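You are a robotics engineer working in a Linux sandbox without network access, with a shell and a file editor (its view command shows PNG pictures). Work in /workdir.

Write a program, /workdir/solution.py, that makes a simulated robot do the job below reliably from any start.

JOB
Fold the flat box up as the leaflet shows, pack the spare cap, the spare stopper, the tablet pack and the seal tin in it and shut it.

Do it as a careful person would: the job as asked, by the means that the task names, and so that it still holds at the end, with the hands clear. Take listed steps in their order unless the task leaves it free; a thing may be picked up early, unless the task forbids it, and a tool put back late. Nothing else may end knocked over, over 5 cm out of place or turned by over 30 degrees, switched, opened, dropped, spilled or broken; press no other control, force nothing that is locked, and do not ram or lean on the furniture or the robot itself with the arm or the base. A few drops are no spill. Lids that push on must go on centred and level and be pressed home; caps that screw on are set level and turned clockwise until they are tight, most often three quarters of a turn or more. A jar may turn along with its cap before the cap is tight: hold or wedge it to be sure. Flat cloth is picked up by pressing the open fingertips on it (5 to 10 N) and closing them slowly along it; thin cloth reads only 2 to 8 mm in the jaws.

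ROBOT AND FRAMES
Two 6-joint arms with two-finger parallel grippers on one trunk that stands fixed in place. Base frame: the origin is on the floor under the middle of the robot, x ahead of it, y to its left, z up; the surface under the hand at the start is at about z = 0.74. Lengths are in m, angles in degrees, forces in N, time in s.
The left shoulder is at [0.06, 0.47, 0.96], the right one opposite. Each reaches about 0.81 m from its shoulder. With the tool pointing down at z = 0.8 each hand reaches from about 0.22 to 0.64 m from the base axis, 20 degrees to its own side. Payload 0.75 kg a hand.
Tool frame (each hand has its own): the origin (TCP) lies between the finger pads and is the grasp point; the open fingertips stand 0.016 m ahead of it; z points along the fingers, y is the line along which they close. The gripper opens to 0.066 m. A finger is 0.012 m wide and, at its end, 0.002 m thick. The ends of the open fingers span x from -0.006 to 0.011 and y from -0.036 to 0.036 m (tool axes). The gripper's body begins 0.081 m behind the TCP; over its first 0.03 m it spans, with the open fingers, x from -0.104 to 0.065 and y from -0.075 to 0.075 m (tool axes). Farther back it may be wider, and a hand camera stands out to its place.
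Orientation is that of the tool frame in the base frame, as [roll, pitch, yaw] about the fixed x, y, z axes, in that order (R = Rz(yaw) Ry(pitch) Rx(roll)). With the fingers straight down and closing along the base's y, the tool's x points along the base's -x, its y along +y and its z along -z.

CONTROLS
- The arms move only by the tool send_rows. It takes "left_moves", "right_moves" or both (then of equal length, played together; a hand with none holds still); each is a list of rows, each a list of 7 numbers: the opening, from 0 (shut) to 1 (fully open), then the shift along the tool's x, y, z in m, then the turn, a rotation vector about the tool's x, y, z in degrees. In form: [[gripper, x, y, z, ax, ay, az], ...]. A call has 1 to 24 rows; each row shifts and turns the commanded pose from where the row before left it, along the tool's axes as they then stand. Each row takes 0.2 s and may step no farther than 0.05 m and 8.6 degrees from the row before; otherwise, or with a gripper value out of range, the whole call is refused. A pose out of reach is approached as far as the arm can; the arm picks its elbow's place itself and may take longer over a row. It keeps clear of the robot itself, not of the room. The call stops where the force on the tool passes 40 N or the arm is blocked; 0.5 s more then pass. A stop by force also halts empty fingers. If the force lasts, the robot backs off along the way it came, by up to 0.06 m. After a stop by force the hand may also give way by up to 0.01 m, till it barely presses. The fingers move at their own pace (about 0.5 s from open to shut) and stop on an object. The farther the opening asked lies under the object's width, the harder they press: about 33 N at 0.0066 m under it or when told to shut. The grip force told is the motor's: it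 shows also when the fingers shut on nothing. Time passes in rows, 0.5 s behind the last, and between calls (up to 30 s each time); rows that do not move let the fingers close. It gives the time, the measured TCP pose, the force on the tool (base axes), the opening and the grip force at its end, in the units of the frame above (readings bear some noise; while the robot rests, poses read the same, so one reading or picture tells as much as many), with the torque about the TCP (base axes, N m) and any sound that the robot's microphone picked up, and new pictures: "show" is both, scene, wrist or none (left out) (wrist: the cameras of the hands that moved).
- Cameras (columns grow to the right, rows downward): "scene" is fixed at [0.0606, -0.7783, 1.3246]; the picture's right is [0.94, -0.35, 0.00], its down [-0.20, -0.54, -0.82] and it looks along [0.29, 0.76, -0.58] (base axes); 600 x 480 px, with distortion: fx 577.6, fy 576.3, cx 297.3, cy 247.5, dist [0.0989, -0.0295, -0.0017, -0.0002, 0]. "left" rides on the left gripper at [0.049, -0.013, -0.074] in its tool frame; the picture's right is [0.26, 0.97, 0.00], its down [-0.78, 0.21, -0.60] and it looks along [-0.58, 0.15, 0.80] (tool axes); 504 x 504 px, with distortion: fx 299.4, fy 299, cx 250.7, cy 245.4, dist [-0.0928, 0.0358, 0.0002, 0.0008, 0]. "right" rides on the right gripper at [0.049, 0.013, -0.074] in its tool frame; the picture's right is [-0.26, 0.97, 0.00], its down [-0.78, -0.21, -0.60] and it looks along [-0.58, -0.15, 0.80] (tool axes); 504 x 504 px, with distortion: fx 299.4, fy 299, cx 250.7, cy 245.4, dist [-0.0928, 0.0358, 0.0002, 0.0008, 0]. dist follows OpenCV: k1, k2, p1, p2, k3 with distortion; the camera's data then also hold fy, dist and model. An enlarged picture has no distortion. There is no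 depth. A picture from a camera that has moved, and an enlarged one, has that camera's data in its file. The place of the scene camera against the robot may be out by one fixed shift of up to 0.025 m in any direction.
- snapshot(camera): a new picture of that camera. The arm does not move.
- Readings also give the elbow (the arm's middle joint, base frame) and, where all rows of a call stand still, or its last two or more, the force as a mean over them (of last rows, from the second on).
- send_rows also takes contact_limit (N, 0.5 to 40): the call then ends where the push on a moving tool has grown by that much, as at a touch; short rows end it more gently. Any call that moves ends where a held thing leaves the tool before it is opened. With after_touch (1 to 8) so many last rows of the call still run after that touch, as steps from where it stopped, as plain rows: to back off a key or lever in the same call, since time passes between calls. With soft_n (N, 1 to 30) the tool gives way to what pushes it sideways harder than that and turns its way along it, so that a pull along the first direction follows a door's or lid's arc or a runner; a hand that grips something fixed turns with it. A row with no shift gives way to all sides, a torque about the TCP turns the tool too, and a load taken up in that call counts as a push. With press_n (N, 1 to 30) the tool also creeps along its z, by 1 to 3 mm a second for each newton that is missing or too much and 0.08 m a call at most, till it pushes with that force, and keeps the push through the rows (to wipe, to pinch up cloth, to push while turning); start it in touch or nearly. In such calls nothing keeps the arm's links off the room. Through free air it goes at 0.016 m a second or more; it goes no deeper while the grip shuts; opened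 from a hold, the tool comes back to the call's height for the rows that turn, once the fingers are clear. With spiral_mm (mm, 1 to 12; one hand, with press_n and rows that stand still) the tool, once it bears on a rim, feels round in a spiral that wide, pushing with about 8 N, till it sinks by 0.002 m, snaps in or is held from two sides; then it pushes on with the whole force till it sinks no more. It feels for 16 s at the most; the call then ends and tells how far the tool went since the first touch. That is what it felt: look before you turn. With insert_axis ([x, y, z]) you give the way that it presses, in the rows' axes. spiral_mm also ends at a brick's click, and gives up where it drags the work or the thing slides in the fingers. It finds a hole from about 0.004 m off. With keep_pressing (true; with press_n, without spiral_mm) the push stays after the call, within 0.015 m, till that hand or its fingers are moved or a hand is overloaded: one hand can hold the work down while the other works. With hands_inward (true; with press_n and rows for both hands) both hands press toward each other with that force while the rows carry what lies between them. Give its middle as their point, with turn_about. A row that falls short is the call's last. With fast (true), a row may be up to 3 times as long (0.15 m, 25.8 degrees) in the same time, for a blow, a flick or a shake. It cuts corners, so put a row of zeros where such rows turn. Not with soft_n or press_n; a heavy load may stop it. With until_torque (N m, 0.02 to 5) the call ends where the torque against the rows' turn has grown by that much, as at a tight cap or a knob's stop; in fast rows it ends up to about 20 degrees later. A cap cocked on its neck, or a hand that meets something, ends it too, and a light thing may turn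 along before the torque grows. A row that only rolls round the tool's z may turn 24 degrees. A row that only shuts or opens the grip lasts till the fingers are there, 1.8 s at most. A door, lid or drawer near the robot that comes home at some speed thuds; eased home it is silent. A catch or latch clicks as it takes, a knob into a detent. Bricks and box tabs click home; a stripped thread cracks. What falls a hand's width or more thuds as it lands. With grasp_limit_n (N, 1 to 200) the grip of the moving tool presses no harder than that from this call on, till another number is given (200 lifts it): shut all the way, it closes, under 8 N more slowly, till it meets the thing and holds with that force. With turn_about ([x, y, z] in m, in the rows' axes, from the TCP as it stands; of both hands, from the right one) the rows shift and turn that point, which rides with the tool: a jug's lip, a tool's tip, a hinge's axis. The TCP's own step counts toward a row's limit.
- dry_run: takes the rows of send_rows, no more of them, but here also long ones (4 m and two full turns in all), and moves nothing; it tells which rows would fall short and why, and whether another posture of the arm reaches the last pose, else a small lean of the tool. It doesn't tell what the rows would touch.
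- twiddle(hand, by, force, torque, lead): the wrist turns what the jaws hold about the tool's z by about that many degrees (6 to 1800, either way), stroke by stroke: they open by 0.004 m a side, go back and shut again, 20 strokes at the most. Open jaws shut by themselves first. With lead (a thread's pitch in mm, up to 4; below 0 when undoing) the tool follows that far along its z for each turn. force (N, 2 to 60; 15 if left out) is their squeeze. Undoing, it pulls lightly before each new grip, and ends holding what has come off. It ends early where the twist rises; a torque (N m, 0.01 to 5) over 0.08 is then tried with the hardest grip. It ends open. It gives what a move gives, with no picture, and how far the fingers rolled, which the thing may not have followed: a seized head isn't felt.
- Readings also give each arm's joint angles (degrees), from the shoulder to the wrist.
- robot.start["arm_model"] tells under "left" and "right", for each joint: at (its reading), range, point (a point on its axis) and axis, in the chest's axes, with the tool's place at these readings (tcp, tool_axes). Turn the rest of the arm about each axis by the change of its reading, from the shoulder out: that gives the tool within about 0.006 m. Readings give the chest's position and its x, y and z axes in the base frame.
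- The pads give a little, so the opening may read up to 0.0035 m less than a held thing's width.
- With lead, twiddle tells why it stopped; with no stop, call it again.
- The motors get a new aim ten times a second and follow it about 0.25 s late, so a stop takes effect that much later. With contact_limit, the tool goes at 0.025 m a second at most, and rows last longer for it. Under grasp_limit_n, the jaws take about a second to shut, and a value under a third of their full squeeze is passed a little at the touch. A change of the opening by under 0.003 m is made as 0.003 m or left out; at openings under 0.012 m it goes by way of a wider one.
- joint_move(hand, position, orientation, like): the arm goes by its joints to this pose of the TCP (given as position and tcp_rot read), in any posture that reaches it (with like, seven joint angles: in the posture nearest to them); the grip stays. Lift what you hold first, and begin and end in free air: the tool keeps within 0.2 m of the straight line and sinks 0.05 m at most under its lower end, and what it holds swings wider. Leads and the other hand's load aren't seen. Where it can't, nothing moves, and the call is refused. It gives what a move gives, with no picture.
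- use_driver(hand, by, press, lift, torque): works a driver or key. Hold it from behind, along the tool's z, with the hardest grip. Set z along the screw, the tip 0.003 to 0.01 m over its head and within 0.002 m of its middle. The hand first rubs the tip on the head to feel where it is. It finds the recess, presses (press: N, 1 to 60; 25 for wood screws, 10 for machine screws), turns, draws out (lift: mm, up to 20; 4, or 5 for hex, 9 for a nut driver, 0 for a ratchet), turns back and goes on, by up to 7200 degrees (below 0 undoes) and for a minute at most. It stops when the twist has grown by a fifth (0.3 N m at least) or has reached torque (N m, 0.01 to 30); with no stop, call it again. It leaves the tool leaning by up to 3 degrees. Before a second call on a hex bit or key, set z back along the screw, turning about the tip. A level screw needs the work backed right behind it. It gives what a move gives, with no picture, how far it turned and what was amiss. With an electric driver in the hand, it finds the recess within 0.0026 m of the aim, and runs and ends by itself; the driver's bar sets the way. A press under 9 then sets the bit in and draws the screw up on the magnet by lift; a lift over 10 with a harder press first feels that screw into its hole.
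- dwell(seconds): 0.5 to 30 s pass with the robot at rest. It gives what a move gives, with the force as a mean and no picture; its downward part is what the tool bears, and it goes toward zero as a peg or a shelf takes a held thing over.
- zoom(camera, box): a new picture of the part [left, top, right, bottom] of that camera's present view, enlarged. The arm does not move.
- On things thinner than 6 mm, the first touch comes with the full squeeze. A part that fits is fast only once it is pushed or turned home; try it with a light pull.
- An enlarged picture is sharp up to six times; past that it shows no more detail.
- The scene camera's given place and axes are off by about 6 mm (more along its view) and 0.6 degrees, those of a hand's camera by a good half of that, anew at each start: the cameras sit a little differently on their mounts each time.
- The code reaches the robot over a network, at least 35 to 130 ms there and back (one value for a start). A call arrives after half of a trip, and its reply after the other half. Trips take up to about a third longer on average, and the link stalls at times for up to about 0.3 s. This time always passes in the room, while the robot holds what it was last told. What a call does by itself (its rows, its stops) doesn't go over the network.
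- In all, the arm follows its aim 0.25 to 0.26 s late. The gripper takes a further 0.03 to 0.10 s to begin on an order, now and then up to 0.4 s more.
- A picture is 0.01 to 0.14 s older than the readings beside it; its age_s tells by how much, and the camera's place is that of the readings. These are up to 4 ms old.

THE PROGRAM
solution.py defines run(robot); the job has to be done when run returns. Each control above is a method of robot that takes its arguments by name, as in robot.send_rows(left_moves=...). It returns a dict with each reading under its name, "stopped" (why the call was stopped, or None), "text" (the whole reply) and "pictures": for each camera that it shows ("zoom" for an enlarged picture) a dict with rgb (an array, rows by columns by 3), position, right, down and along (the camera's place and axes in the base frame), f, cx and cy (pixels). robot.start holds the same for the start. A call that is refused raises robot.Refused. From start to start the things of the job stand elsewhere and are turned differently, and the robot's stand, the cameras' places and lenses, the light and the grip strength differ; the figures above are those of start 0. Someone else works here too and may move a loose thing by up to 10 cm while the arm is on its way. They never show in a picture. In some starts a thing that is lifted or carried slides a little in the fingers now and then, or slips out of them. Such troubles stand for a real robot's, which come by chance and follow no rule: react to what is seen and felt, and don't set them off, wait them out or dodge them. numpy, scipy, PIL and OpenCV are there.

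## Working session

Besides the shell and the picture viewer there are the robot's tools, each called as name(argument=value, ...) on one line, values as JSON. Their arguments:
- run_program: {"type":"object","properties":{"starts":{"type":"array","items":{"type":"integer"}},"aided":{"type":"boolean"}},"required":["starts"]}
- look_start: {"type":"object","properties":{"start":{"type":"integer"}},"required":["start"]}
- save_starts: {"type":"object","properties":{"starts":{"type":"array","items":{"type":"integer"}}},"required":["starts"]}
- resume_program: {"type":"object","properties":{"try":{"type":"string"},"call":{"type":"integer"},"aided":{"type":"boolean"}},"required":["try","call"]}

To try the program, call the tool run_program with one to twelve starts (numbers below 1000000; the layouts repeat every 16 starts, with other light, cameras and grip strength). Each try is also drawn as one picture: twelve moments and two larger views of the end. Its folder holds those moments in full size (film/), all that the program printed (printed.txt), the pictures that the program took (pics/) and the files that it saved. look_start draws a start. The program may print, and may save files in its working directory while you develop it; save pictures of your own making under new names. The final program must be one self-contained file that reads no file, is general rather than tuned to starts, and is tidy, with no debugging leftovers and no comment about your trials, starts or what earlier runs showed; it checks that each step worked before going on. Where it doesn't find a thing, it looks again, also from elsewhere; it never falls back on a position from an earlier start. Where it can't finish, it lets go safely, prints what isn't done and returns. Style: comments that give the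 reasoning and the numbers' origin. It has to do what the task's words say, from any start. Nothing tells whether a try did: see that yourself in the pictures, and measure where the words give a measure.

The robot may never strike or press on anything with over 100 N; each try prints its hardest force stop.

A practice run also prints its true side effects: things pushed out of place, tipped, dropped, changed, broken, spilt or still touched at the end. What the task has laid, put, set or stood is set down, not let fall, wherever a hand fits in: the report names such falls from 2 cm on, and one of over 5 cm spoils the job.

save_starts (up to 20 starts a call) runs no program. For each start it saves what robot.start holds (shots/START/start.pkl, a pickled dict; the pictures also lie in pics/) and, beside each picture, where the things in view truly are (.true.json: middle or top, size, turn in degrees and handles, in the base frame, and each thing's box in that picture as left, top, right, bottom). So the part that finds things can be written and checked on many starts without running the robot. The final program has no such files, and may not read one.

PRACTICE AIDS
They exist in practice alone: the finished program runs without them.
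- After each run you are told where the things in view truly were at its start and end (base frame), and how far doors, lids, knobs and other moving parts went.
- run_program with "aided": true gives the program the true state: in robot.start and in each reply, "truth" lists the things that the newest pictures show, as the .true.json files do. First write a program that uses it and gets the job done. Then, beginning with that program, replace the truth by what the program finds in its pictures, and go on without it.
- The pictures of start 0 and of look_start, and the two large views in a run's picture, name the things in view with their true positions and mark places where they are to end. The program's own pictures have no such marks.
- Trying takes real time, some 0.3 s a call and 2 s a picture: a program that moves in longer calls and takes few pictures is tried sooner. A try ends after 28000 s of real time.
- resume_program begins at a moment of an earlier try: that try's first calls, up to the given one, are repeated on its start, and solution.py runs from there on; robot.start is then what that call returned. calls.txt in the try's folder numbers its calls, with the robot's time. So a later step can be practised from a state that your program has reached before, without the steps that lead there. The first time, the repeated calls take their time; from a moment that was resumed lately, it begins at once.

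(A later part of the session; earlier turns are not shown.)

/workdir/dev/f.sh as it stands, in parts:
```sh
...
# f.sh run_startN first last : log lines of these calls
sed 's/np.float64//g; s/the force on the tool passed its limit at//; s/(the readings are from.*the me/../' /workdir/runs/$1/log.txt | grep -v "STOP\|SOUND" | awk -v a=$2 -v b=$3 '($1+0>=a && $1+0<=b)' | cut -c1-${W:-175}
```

```bash
cd /workdir; python3 dev/inside.py 117; cat src/e_work.py | sed -n 150,295p; cat src/f_shut.py
```

```text
        thing is not made out from there, the hand goes down only when a new look from above finds it at the same place.
        """
        seen = None
        for _ in range(6):
            hand = HANDS[int(item.place[1] < 0)]
            if not item.update(self.from_above(hand, item.place, 270), 150):
                self.hunt(item)
                continue
            R, R_there = self.choose_grasp(hand, item, target, closing)
            stayed, seen = seen is not None and norm(item.place - seen) < 8, item.place
            close_up = item.update(self.photograph(hand, Pose(seen + 55 * UP, R, SPAN)), 150)
            self.note((item.name, "close up", close_up, stayed))
            if norm(item.place - seen) > 8 or not (close_up or stayed):
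                continue
            self.move(hand, Pose(seen + GRIP_HEIGHT * UP, R, SPAN), 10, rest=1)
            width = self.grip(hand, 0, 10)
            self.note((item.name, "gripped", round(width, 1), (item.place - seen)[:2]))
            # The pads give by up to 3.5 mm.
            self.loaded = -5 < width - item.width < 3
            if self.loaded:
                return hand, Pose(target + GRIP_HEIGHT * UP, R_there, 0)
            self.grip(hand, SPAN)
            self.lift_clear(hand)
        raise Trouble(f"the {item.name} could not be gripped")

    def set_down(self, hand, item, pose, g):
        # Just over the other things, what the soft arm is off by is made up for.
        self.move(hand, pose.but(32 * UP), 12, rest=1)
        aim = pose.but(0.8 * (pose.p - self.arms[hand].point()) * LEVEL)
        self.move(hand, [aim.but(28 * UP), aim.but(4 * UP)], 12)
        self.move(hand, aim.but(push=-2 * UP), 4, rest=1)
        held, self.loaded = self.arms[hand].width > item.width - 8, False
        self.grip(hand, g)
        self.move(hand, [aim.but(up * UP, g=g) for up in (10, 75)], 15)
        if not held:
            raise Trouble(f"the {item.name} slipped out")
        item.place = pose.p * LEVEL + TABLE * UP

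    def in_the_way(self, item):
        """The blank is slid about, and the hands lean out low, over this stretch of the table."""
        return -400 < item.place[1] < 420 or self.box.distance(item.place[None])[0] < item.radius + 50

    def park(self, item):
        side = np.sign(item.place[1])
        free = cv2.erode(self.table.free, disc(item.radius + 22), borderValue=0) > 0
        places = GRID[free & (GRID[..., 1] * side > 432) & (np.abs(GRID[..., 0] - 430) < 125)]
        places = places[self.box.distance(places) > item.radius + 62]
        if not len(places):
            raise Trouble(f"there is no room to put the {item.name} aside")
        crowding = sum(np.maximum(i.radius + item.radius + 55 - norm(places - i.place, axis=1), 0)
                       for i in self.items if i is not item)
        target = places[(norm(places - item.place, axis=1) + np.abs(places[:, 1]) + 20 * crowding).argmin()]
        hand, there = self.pick(item, target)
        here = self.arms[hand].goal
        # It goes just high enough to pass over the other things.
        self.carry(hand, [here.p + 36 * UP, there.p + 36 * UP], there)
        self.set_down(hand, item, there, SPAN)

    def carry(self, hand, points, pose):
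        """Straight lines through the points; after the first the hand turns to the pose's axes, about the vertical and
        the way round that its wrist can."""
        arm, start = self.arms[hand], self.arms[hand].goal
        q, turn = arm.solve(pose), logm(pose.R @ start.R.T)[2]
        turn += 2 * np.pi * round(((q[0] - q[5]) - (arm.aim[0] - arm.aim[5]) - turn) / (2 * np.pi))
        places = list(np.linspace(points[0], points[1], 5)) + points[2:]
        way = [start.but(p=p, R=rot_z(min(i / 4, 1) * turn) @ start.R) for i, p in enumerate(places)]
        # All of the way is planned first: were some of it out of reach, the thing would still be on the table.
        self.straight(arm, way + [pose], 25)
        self.move(hand, way[0], 15)
        self.move(hand, way[1:], 25)

    def either(self, hand, pose):
        """The pose, or the same with the hand rolled half a turn, whichever twists the wrist less."""
        return min((pose, pose.but(R=flipped(pose.R))), key=lambda p: abs(self.arms[hand].solve(p)[5]))

    def holder(self, box, hand, u, v, lean=38, g=30):
        """The pose in which a hand pins the flat card, leaning to its own side to leave room for the other."""
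        own = box.way(0, self.arms[hand].side)
        z = -(UP + np.tan(rad(lean)) * own)
        return Pose(box.at(u, v, CARD + 5 * np.sin(rad(lean))), tool(z, np.cross(z, -own)), g)

    def pin(self, hand, pose, force=24):
        self.hover(hand, pose.but(80 * UP))
        self.move(hand, pose.but(15 * UP), free=True)
        self.move(hand, [pose, pose.but(push=-force * UP, lead=False)], 6)

    def rating(self, box, keys):
        """The least margin of a step's key poses with the box lying so."""
        corners = np.vstack(solids(box))
        spare = min((self.far_limit(corners[:, 1]) + 0.5 * (corners[:, 2] - TABLE) - corners[:, 0]).min() + 4,
                    box.centre[0] - 45 - self.table.front, 25)
        for hand, pose in keys(box):
            if spare < -30:
                break
            spare = min(spare, self.margin(hand, pose))
        return spare

    def arrange(self, keys):
        """Slides the box to where the poses that `keys` gives for it are all within reach, unless they are already."""
        for enough in (10, 7, 4, 2):
            now = self.rating(self.box, keys)
            if now > enough and abs(self.box.yaw) < 16:
                return
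            cost = lambda box: 0.03 * norm(box.centre - HOME.centre) + 0.2 * abs(box.yaw) - self.rating(box, keys)
            place = lambda d: Box(HOME.centre[:2] + d[:2], np.clip(d[2], -14, 14), self.box.angles)
            goal = place(search(lambda d: -cost(place(d)), np.diag([50, 50, 7]) ** 2, 5, 48))
            self.note(("arrange", round(now), round(self.rating(goal, keys)), goal.centre[:2].round(), round(goal.yaw)))
            if now > self.rating(goal, keys) - 5 and abs(self.box.yaw) < 16:
                return
            self.drag(goal)
            self.look()

    def drag(self, goal):
        """Both hands press on the card, far apart, and slide it: the fingers hold on card better than card on the table."""
        way = [self.box.changed(t * vec(*(goal.centre - self.box.centre)[:2], goal.yaw - self.box.yaw))
               for t in np.linspace(0, 1, 5)]
        flat = self.box.angles["side", NEAR] + self.box.angles["side", FAR] < 20
        places = {"left": (-8, 15, 50, 100) if flat else (-8, 15), "right": (-185, -150, -220)}
        tracks = {}
        for hand in HANDS:
            options = []
            for u, v, lean in product((0, 30, -30, 60) if flat else (0, 30, -30), places[hand], (20, 35)):
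                R = self.holder(HOME, hand, u, v, lean).R
                track = [self.holder(box, hand, u, v, lean).but(R=R) for box in way]
                spare = min(self.margin(hand, pose) for pose in (track[0], track[-1], track[0].but(80 * UP)))
                # Closer together, the fingers slip when they are to turn the card.
                options.append((min(spare, 3 * spare, 14) + 0.06 * abs(v + 96) - 0.01 * len(options), track))
            tracks[hand] = max(options, key=lambda o: o[0])[1]
        for hand, track in tracks.items():
            self.hover(hand, track[0].but(80 * UP))
        self.go(free=True, **{h: track[0].but(20 * UP) for h, track in tracks.items()})
        self.go(8, **{h: [track[0], track[0].but(push=-12 * UP, lead=False)] for h, track in tracks.items()})
        landed = {h: self.arms[h].point() - track[0].p for h, track in tracks.items()}
        # The card's friction on the table, 0.35 times the press, is fed forward; what the soft arms still lag is added.
        pull = {h: 4 * unit(track[-1].p - track[0].p) * min(1, norm(track[-1].p - track[0].p) / 10)
                for h, track in tracks.items()}
        self.go(8, rest=2, **{h: [p.but(push=pull[h] - 12 * UP, lead=False) for p in track[1:]] for h, track in tracks.items()})
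        for _ in range(4):
            lag = {h: (track[-1].p + landed[h] - self.arms[h].point()) * LEVEL for h, track in tracks.items()}
            if max(map(norm, lag.values())) < 3:
                break
            self.go(8, rest=2, **{h: self.arms[h].goal.but(np.clip(lag[h], -8, 8)) for h in HANDS})
        self.box = goal
        self.note("slid")
        self.go(8, **{h: track[-1].but(push=-8 * UP, lead=False) for h, track in tracks.items()})
        self.lift_clear(*HANDS)


# --------------------------------------------------------------------------------------------------
# Packing and shutting.  The lid has no catch: it stays shut by the friction of its flap, which
# springs against the front wall.  So the flap is left short of square and is pushed in by a finger.
# --------------------------------------------------------------------------------------------------
class Packer(Folder):
    firmer = 0.0

    def way_in(self, box, item, behind):
        """Where the fingertips pass on their way to a thing's place; from behind, they have to get over the raised lid."""
        u, v = item.spot
        return ([box.at(u, -270, 185), box.at(u, -140, 185)] if behind else []) + [box.at(u, v, 70)]

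    def pack(self, item):
        hand, there = self.pick(item, self.box.at(*item.spot, CARD), self.box.yaw + item.closing)
        here = self.arms[hand].goal.p
        way = self.way_in(self.box, item, self.box.local(here)[1] < -90)
        self.carry(hand, [here * LEVEL + (TABLE + 62) * UP] + way, there)
        self.set_down(hand, item, there, item.width + 8)

    def on_front(self, box, g):
        """The left fingers either side of the front wall, leaning out of the lid's way."""
        return Pose(box.at(-43, 70.8, 33), tool(-box.way(-1, 0, 1), box.way(0, 1)), g)

    def on_lid(self, box, back, lid, reach=122):
        """The open right hand's front fingertip on the lid, `reach` from its crease."""
        box = box.bent({"back": back, "lid": lid})
        # Near the crease the hand leans less, which lifts the rear finger over it.
        lean = np.interp(back + lid, (60, 152), (50, 34)) - 0.25 * max(100 - reach, 0)
        # While the lid leans back, its end bears on the finger's outer face, which slopes by 22.6 degrees.
        face = box.way(0, -np.sin(rad(lean - 22.6)), np.cos(rad(lean - 22.6)))
        on_face = 90 - back - lid >= lean - 22.6
        tip = box.at(0, -255, 0, "lid") - (138 - reach) * face if on_face else box.at(0, -117 - reach, 0, "lid")
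        return Pose(tip, tool(-box.way(0, -np.tan(rad(lean)), 1), box.way(0, 1)), SPAN, (0, SPAN / 2 + 2, TIP))

    def on_corner(self, box, lid, press=3.5, push=0, behind=0):
        """The right hand's front fingertip on the lid, its rear one behind the back wall.

        The front one slides toward the crease as the lid goes down; its friction then keeps the box from sliding away.
        """
        front = box.bent({"back": 90, "lid": lid}).at(0, behind - 117 - np.interp(lid, (46, 70), (52, 50)), 0, "lid")
        span = front - box.at(0, np.interp(lid, (46, 66), (-81, -76.5)) - behind, 32)
        g = norm(span) - 1
        return Pose(front, tool(np.cross(span, box.way(1, 0)), span), g, (0, g / 2 + 1, TIP),
                    box.way(0, push, -press - self.firmer))

    def bear_down(self):
        """The right arm's friction may hold it some millimetres high; it then presses harder from here on, by 0.6 N a mm."""
        arm = self.arms["right"]
        while (high := arm.point()[2] - arm.goal.p[2]) > 2.5 and self.firmer < 6:
            more = min(0.6 * high, 3)
            self.firmer += more
            self.move("right", arm.goal.but(push=arm.goal.push - more * UP), 3, rest=2)
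            self.note(("firmer", self.firmer))

    def on_flap(self, box, place, lean=67, press=0, push=0):
        """The left hand's upper fingertip at a place; the lower one stands 14.2 mm behind it.

        When that one meets the front wall, the flap is bent just far enough to pass inside, however the soft arms yield.
        """
        R, g = tool(-box.way(0, np.tan(rad(lean)), 1), box.way(0, 1)), 14.2 / np.cos(rad(lean)) - 2
        return Pose(place, R, g, (0, -g / 2 - 2, TIP), box.way(0, -push, -press))

    def last_keys(self, box):
        """The box cannot be slid once the lid is up, so all that follows has to be within reach from one place."""
        right = [self.on_lid(box, 44, 2), self.on_lid(box, 91, 44), self.on_corner(box, 46), self.on_corner(box, 92)]
        left = [self.on_front(box, 30), self.on_flap(box, box.at(0, 105, 115)), self.on_flap(box, box.at(0, 62, 51), 62)]
        keys = [("right", p) for p in right] + [("left", p) for p in left]
        for item in self.items:
            hand, R = HANDS[int(item.place[1] < 0)], rot_z(rad(box.yaw + item.closing + 90)) @ DOWN
            leaning = [self.either(hand, Pose(box.at(*item.spot, 70), R @ rot_y(rad(a)), item.width)) for a in (-15, 15)]
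            keys.append((hand, max(leaning, key=lambda p: self.margin(hand, p))))
        return keys + self.back_keys(box)

    def lower_lid(self):
        """While the left hand holds the tray, the right one tips the lid over till the wings enter."""
        back, lid = self.box.angles["back"], self.box.angles["lid"]
        on_lid, hold = lambda *a: self.on_lid(self.box, *a), self.on_front(self.box, 30)
        self.hover("left", hold.but(80 * UP))
        self.move("left", hold, 12, free=True)
        self.grip("left", 0, 25)
        self.move("left", hold.but(g=0, push=-8 * UP, lead=False), 5)
        self.note("holding")
        self.hover("right", on_lid(back, lid).but(self.box.way(0, -70, 40)))
        self.move("right", on_lid(back, lid).but(self.box.way(0, -15)), 15, free=True)
        self.move("right", [on_lid(a, np.clip(lid, 10, 44)) for a in np.linspace(back, 90, 7)], 15)
        self.note("up")
        self.move("right", [on_lid(91, a) for a in np.linspace(np.clip(lid, 10, 44), 44, 4)], 12)
        self.note("44")
        self.move("right", [on_lid(90, 44, 90), on_lid(90, 45, 50).but(push=-2.5 * UP)] + [
            self.on_corner(self.box, 45, 3, behind=b) for b in (9, 0)], 8)
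        self.note("46")
        self.move("left", hold.but(g=0), 50)
        self.grip("left", 18)
        self.move("left", [hold.but(self.box.way(*w), g=18) for w in ((0, 2, 21), (0, 60, 26), (0, 130, 60))], 15)
        self.note("left off")
        self.move("right", [self.on_corner(self.box, a) for a in (53, 60, 67)], 3, rest=2)
        self.note("67")
        self.bear_down()
        self.box = self.box.bent({"back": 90, "lid": 67, "flap": 60})
        self.look(0, 60, ["lid"], ["left"])

    def tuck_flap(self):
        """The left hand pushes the flap in and takes it down behind the front wall, while the right one backs the box up."""
        box = self.box
        left, right = lambda *a: self.on_flap(box, *a), lambda *a: self.on_corner(box, *a)
        touch, out = box.at(0, -254.9 - 22, 0, "flap"), box.way(0, 0, -1, "flap")
        self.hover("left", left(touch + 45 * out))
        self.move("left", left(touch + 6 * out), 10, free=True)
        self.note("near")
        self.move("left", left(touch - out), 3)
        self.note("touch")
        self.go(3, left=left(box.at(0, 66, 72), 67, 1.5, 4), right=right(69, 2.5, 4))
        self.note("half")
        self.go(3, rest=1, left=left(box.at(0, 62, 67), 67, 2, 9.5), right=right(71, 2, 9.5))
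        self.note("clamped")
        self.go(3, left=left(box.at(0, 62, 51), 62, 2.5, 9.5), right=right(79, 3, 9.5))
        self.note("down")
        self.bear_down()
        self.go(3, left=[left(box.at(0, 64, 51), 62, 1, 4), left(box.at(0, 76, 54), 62)], right=[right(80, 4, 4), right(81, 5)])
        self.note("in")
        self.move("left", left(box.at(0, 110, 90), 62))

    def shut_lid(self):
        """Presses just hard enough to bring the lid flush; one that then still stands ajar is pressed harder."""
        ajar, self.firmer = self.box.angles["back"] + self.box.angles["lid"] > 160, 0.0
        if ajar:
            self.hover("right", self.on_corner(self.box, 80, 0).but(50 * UP))
        else:
            self.lower_lid()
            self.tuck_flap()
        self.move("right", [self.on_corner(self.box, 82, 5), self.on_corner(self.box, 90, 15 if ajar else 9)], 3)
        self.wait(HOLD)
        self.note("pressed")
        # The hand leaves backward: a lid that springs open again then does not catch on it.
        off = self.on_corner(self.box, 90).slack()
        self.move("right", off.but(self.box.way(0, -4, 6)), 4)
        self.move("right", [off.but(self.box.way(0, -v, z)) for v, z in ((45, 25), (140, 60))], 12)
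        self.wait(8)

    def check_lid(self):
        # Till it is seen to be shut, the hands keep clear of where the lid would spring to.
        self.box = self.box.bent({"back": 51, "lid": 44, "flap": 55})
        self.look(0, -30, ["back", "lid", "flap"], or_else=[{"back": 88, "lid": 92, "flap": 85}])
```

View /tmp/m.png

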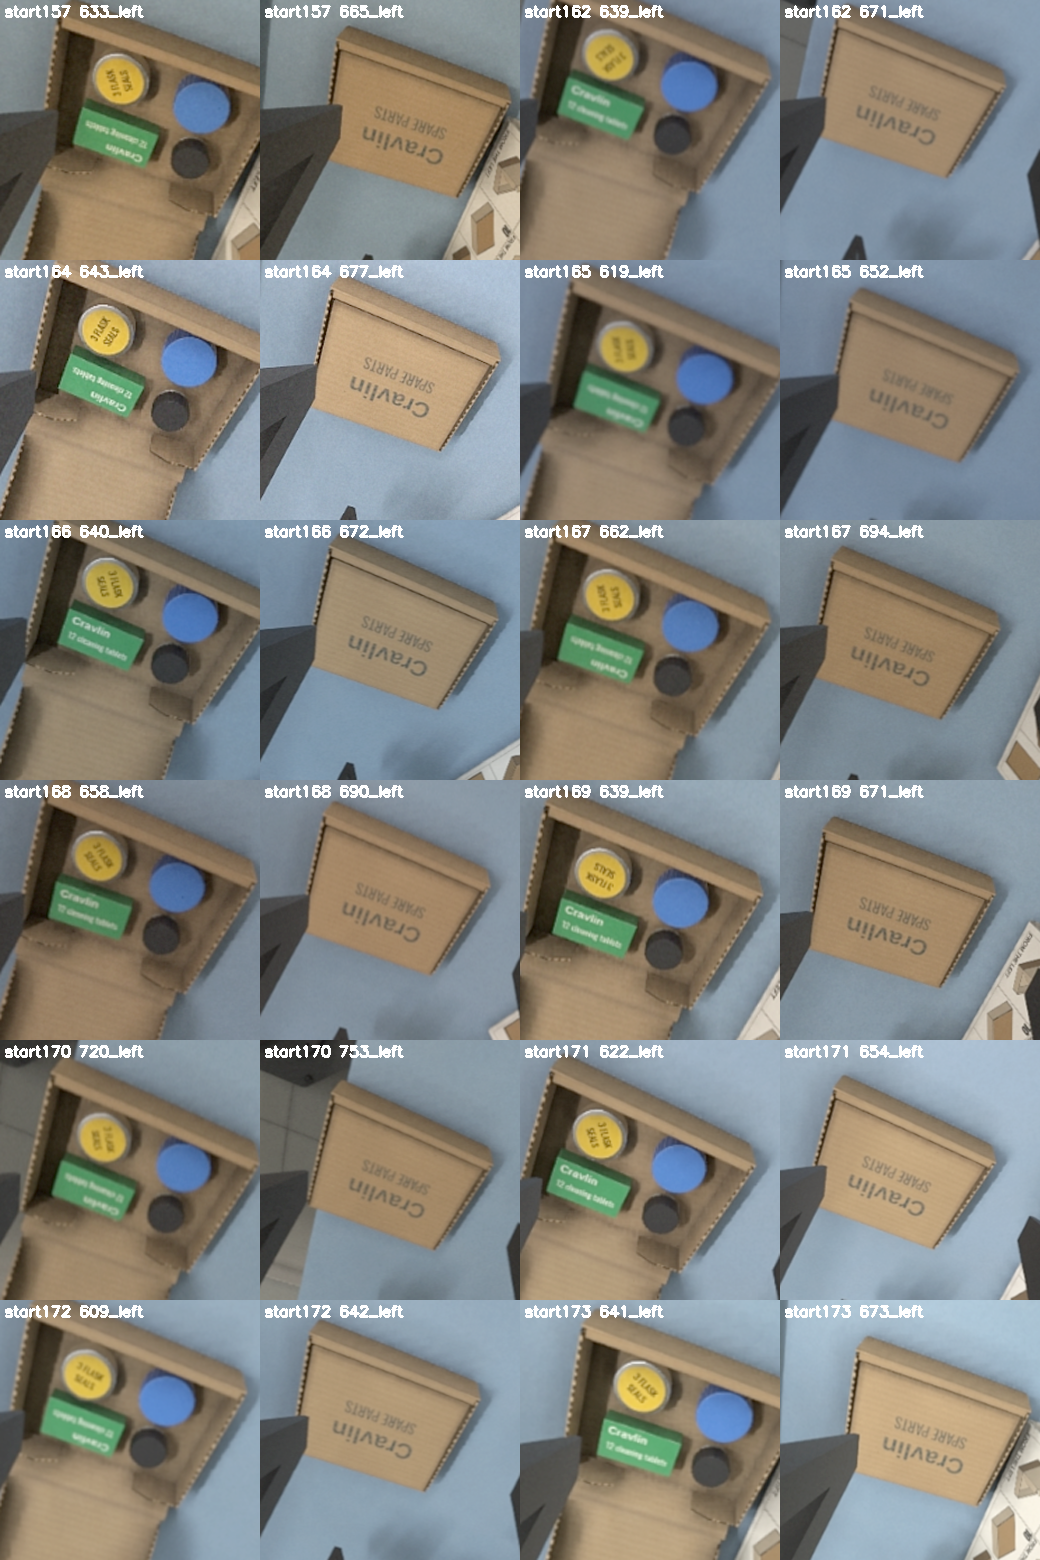

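```bash
cd /workdir; for f in runs/*/log.txt; do grep -B2 "trouble.*\(left the tool\|slipped\)" $f | grep -v STOP | sed 's/np.float64//g; s/; the commanded pose is now the measured one//' | sed "s|^|${f:5:14} |" | cut -c1-200; done | tail -40; echo; grep -n -i -E "#.*(trial|start [0-9]|earlier|run [0-9]|tried|tries showed|debug|todo)" solution.py; grep -n -E "open\(|pickle|truth|print\(" solution.py; cmp solution.py final_116.py && echo same
```

```text
059_start0/log 504 pinched | frontEF=91 | d -1,-9 -2 | l 49,94,10 e 11,23,-7 F -0,9,8 w27 r -93,-15,5 e -6,-3,0 F -1,-4,24 w2
059_start0/log 505 ('trouble', 'stopped in row 5 (left hand): the held thing left the tool') | front=2 top=71 inner=104 sideN=74 frontEN=85 frontEF=86 | d 1,-18 -3 | l 41,72,12 e 3,2,-5 F 2,-2,2 w0 r 
067_start7/log 79 ('seal tin', 'gripped', 48.6, array([-0. ,  0.5])) |  | d 0,0 0 | r -55,-401,5 e -0,2,-2 F 1,-1,4 w49
067_start7/log 81 ('trouble', 'stopped in row 7 (right hand): the held thing left the tool') |  | d 0,0 0 | r -124,-492,58 e 0,0,0 F -1,2,-1 w29
111_start152/l 95 ('tablet pack', 'gripped', 41.0, array([1.9, 0.7])) |  | d 0,0 0 | r 185,-361,4 e -2,1,-3 F -2,-2,4 w41
111_start152/l 96 ('trouble', 'stopped in row 3 (right hand): the held thing left the tool') |  | d 0,0 0 | r 186,-360,59 e 0,0,0 F -3,-1,-0 w27
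117_start167/l 569 ('seal tin', 'gripped', 48.4, array([-0.2,  1. ])) |  | d 1,-0 0 | r 50,-482,6 e -2,-1,-1 F -1,0,3 w48
117_start167/l 571 ('trouble', 'stopped in row 5 (right hand): the held thing left the tool') |  | d 1,-0 0 | r 25,-429,109 e 0,0,0 F -3,-2,-1 w19

1873:            print(f"Not done: {', '.join(name for _, name in STEPS[i:])} ({trouble}).")
1875:    print("The box is folded, packed and shut.")
same
```

```bash
cd /workdir; cat src/0_head.py; sed -n 1,150p src/e_work.py
```

```text
"""Folds the flat box as its leaflet shows, packs the four things in it and shuts it.

The hand cameras calibrate both arms on the flat blank, whose outline is known.  From then on a model of the box
(its place and the angle of each crease) is fitted to new pictures after every step, and a step that has not worked
is done again.
"""


# --------------------------------------------------------------------------------------------------
# Looking round, moving the things and sliding the box
# --------------------------------------------------------------------------------------------------
HOME = Box((400, 40), 0)        # both hands reach all of the box here
GRIP_HEIGHT = 7.0               # of the fingertips over a thing's foot


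class Worker(Mover):
    def __init__(self, robot):
        super().__init__(robot)
        self.items, self.table = items(), None

    def photograph(self, hand, pose):
        arm = self.arms[hand]
        self.hover(hand, pose)
        # Three rows at rest let the soft joints settle, as a picture may be older than the readings.
        self.play({hand: [(arm.aim, arm.goal)]}, rest=2, show="wrist")
        return [Picture(arm, self.reading["pictures"][hand])]

    def free_view(self, hand, target, offset, heading):
        """This viewpoint, or the nearest one toward the hand's shoulder that is within reach and clear."""
        arm = self.arms[hand]
        for shift in range(0, 260, 20):
            nearer = shift * unit((arm.shoulder + vec(150, 0, 0) - target) * LEVEL)
            pose = self.viewpoint(hand, target + 0.5 * nearer, offset + 0.5 * nearer, heading)
            if arm.reaches(pose, 2) and self.room(arm, arm.solve(pose), SPAN) > 20:
                return pose
        raise Trouble(f"the {hand} hand finds no place to look from")

    def from_above(self, hand, place, height, turn=0):
        self.stand_by(other(hand))
        away = unit((place - self.arms[hand].shoulder) * LEVEL)
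        return self.photograph(hand, self.free_view(hand, place, height * (UP - 0.15 * away), rot_z(rad(turn)) @ away))

    def survey(self):
        """Finds the blank, calibrates both arms on it, and maps the table and the things."""
        pictures = [Picture(self.arms[h], self.robot.start["pictures"][h]) for h in HANDS]
        self.stand_by("right")
        for hand, arm in self.arms.items():
            for x, y, turn in ((330, 0, 10), (400, 20, 95)):
                view = self.free_view(hand, vec(x, y * arm.side - 30, TABLE), vec(-10, 140 * arm.side, 430),
                                      bearing(-turn * arm.side))
                pictures += self.photograph(hand, view)
            self.stand_by(hand)
        calibration = Calibration(self.arms, pictures)
        for picture in pictures[:1:-1]:
            calibration.add(picture)
        for hand, arm in self.arms.items():
            self.box = calibration.blank
            views = sorted(self.calibration_views(arm)[:9], key=lambda view: arm.solve(view)[5])
            for view in views:
                pictures += self.photograph(hand, view)
                calibration.add(pictures[-1])
            if sum(sighting[0] is arm for sighting in calibration.sightings) < 6:
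                raise Trouble(f"the {hand} camera does not see the flat box well enough")
            for x in (330, 470):
                pictures += self.from_above(hand, vec(x, 370 * arm.side, TABLE), 400, 25 * arm.side * (x < 400))
            self.stand_by(hand)
        for picture in pictures:
            picture.eye, picture.axes = picture.arm.camera(picture.q)
        self.box, self.table = calibration.blank, Table(pictures[2:], calibration.blank)
        self.far_limit = self.table.far_limit
        for item in self.items:
            item.update(pictures[2:]) or self.hunt(item)
        self.note(calibration)

    def calibration_views(self, arm):
        """Views of the blank's ends that differ in every joint; irrational steps spread them evenly."""
        views = []
        for i in range(80):
            target = self.box.at(*[(70, 100), (-60, -200), (-60, 90), (80, -190), (40, -90)][i % 5])
            away = unit((target - arm.shoulder) * LEVEL)
            offset = unit(UP - 0.35 * away + 0.6 * np.sqrt(i * 0.755 % 1) * bearing(137.5 * i)) * (260 + 90 * (i * 0.57 % 1))
            view = self.viewpoint(arm.name, target, offset, rot_z(rad(220 * (i * 0.618 % 1) - 110)) @ away)
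            if arm.reaches(view, 4) and self.clearance(arm, arm.solve(view), SPAN) > 35:
                views.append(view)
        return views

    def hunt(self, item):
        """Looks all over the table for a thing that is not where it was."""
        places = [vec(x, y, TABLE) for x in (330, 520) for y in (-430, -230, -30, 230, 430)]
        views = [(HANDS[int(place[1] < 0)], place, 360) for place in places]
        if item.place is not None:
            near = HANDS[int(item.place[1] < 0)]
            views.sort(key=lambda view: norm(view[1] - item.place))
            views = [(near, item.place, 300, turn) for turn in (40, -40)] + views
        for view in views:
            with suppress(Trouble):
                if item.update(self.from_above(*view)):
                    return
        raise Trouble(f"the {item.name} is not to be seen")

    def look(self, u=0, v=-40, doubts=(), hands=HANDS, or_else=()):
        """Measures the box from either side of its point (u, v); `doubts` are the creases that were worked on."""
        guesses = [self.box] + [self.box.bent(angles) for angles in or_else]
        # A raised lid fits into the picture only from farther off.
        scale = 1.3 if np.vstack(solids(self.box))[:, 2].max() > TABLE + 130 else 1
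        for x, y, z, reach in ((-30, 190, 290, 15), (-80, 170, 350, 50), (10, 240, 330, 50)):
            pictures = []
            for hand in sorted(hands, key=lambda h: -self.arms[h].side * self.arms[h].goal.p[1]):
                side = self.arms[hand].side
                offset = scale * vec(x - 0.5 * u, y * side, z)
                pictures += self.photograph(hand, self.free_view(hand, self.box.at(0.5 * u, v), offset, bearing(-80 * side)))
            box = locate(pictures, guesses, doubts, reach)
            self.note(("LOOK", box, doubts, guesses, reach))
            if box:
                self.box = box
                return
        raise Trouble("the box is not to be made out")

    def margin(self, hand, pose):
        """How much a working pose has to spare, in mm: to the joints' limits, the room and the table's front edge."""
        arm = self.arms[hand]
        q = arm.solve(pose)
        joints = deg(np.minimum(q - Q_LOW, Q_HIGH - q)) * vec(5, 5, 1.5, 3, 3, 3)
        edge = min(pose.tcp[0], pose.p[0]) - self.table.front - 4 if pose.p[2] < TABLE + 10 else np.inf
        return min(joints.min(), 2 * (deg(abs(q[4])) - 6), self.room(arm, q, pose.g) + 8, edge)

    def choose_grasp(self, hand, item, target, closing=None):
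        """The hand's axes at the thing and at the target: it leans alike at both, so that the thing stays level."""
        arm, choices = self.arms[hand], []
        others = [i for i in self.items if i is not item]

        def best(place, turns, lean, g):
            rated = []
            for turn in turns:
                pose = Pose(place + GRIP_HEIGHT * UP, rot_z(rad(turn)) @ DOWN @ rot_y(rad(lean)), g)
                q = arm.solve(pose)
                p, r = arm.balls(q, g)
                gaps = [np.hypot(np.maximum(norm((p - i.place) * LEVEL, axis=1) - i.radius, 0),
                                 np.maximum(p[:, 2] - TABLE - i.height, 0))
                        for i in others] + [self.box.distance(p) + 5]
                spare = min(self.margin(hand, pose), self.margin(hand, pose.but(80 * UP)),
                            (np.min(gaps, axis=0) - r)[p[:, 2] > TABLE + 15].min() + 15)
                rated.append((min(spare, 25) - 0.02 * deg(abs(q[5])), pose.R))
            return max(rated, key=lambda r: r[0])

        for lean in (0, 10, -10, 20, -20, 30, -30, 40, -40):
            here = best(item.place, range(0, 360, 15) if item.round else (item.yaw, item.yaw + 180), lean, SPAN)
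            there = best(target, range(0, 360, 15) if closing is None else (closing + 90, closing - 90), lean, item.width)
            choices.append((here[0] + there[0] + 2 * min(here[0], there[0]) - 0.3 * abs(lean), here[1], there[1]))
        return max(choices, key=lambda c: c[0])[1:]

    def pick(self, item, target, closing=None):
        """Takes hold of a thing; returns the hand and the pose that sets it down at the target.

        Someone may move the thing while the arm is on its way, so the hand looks once more from just over it.  If the
        thing is not made out from there, the hand goes down only when a new look from above finds it at the same place.
```

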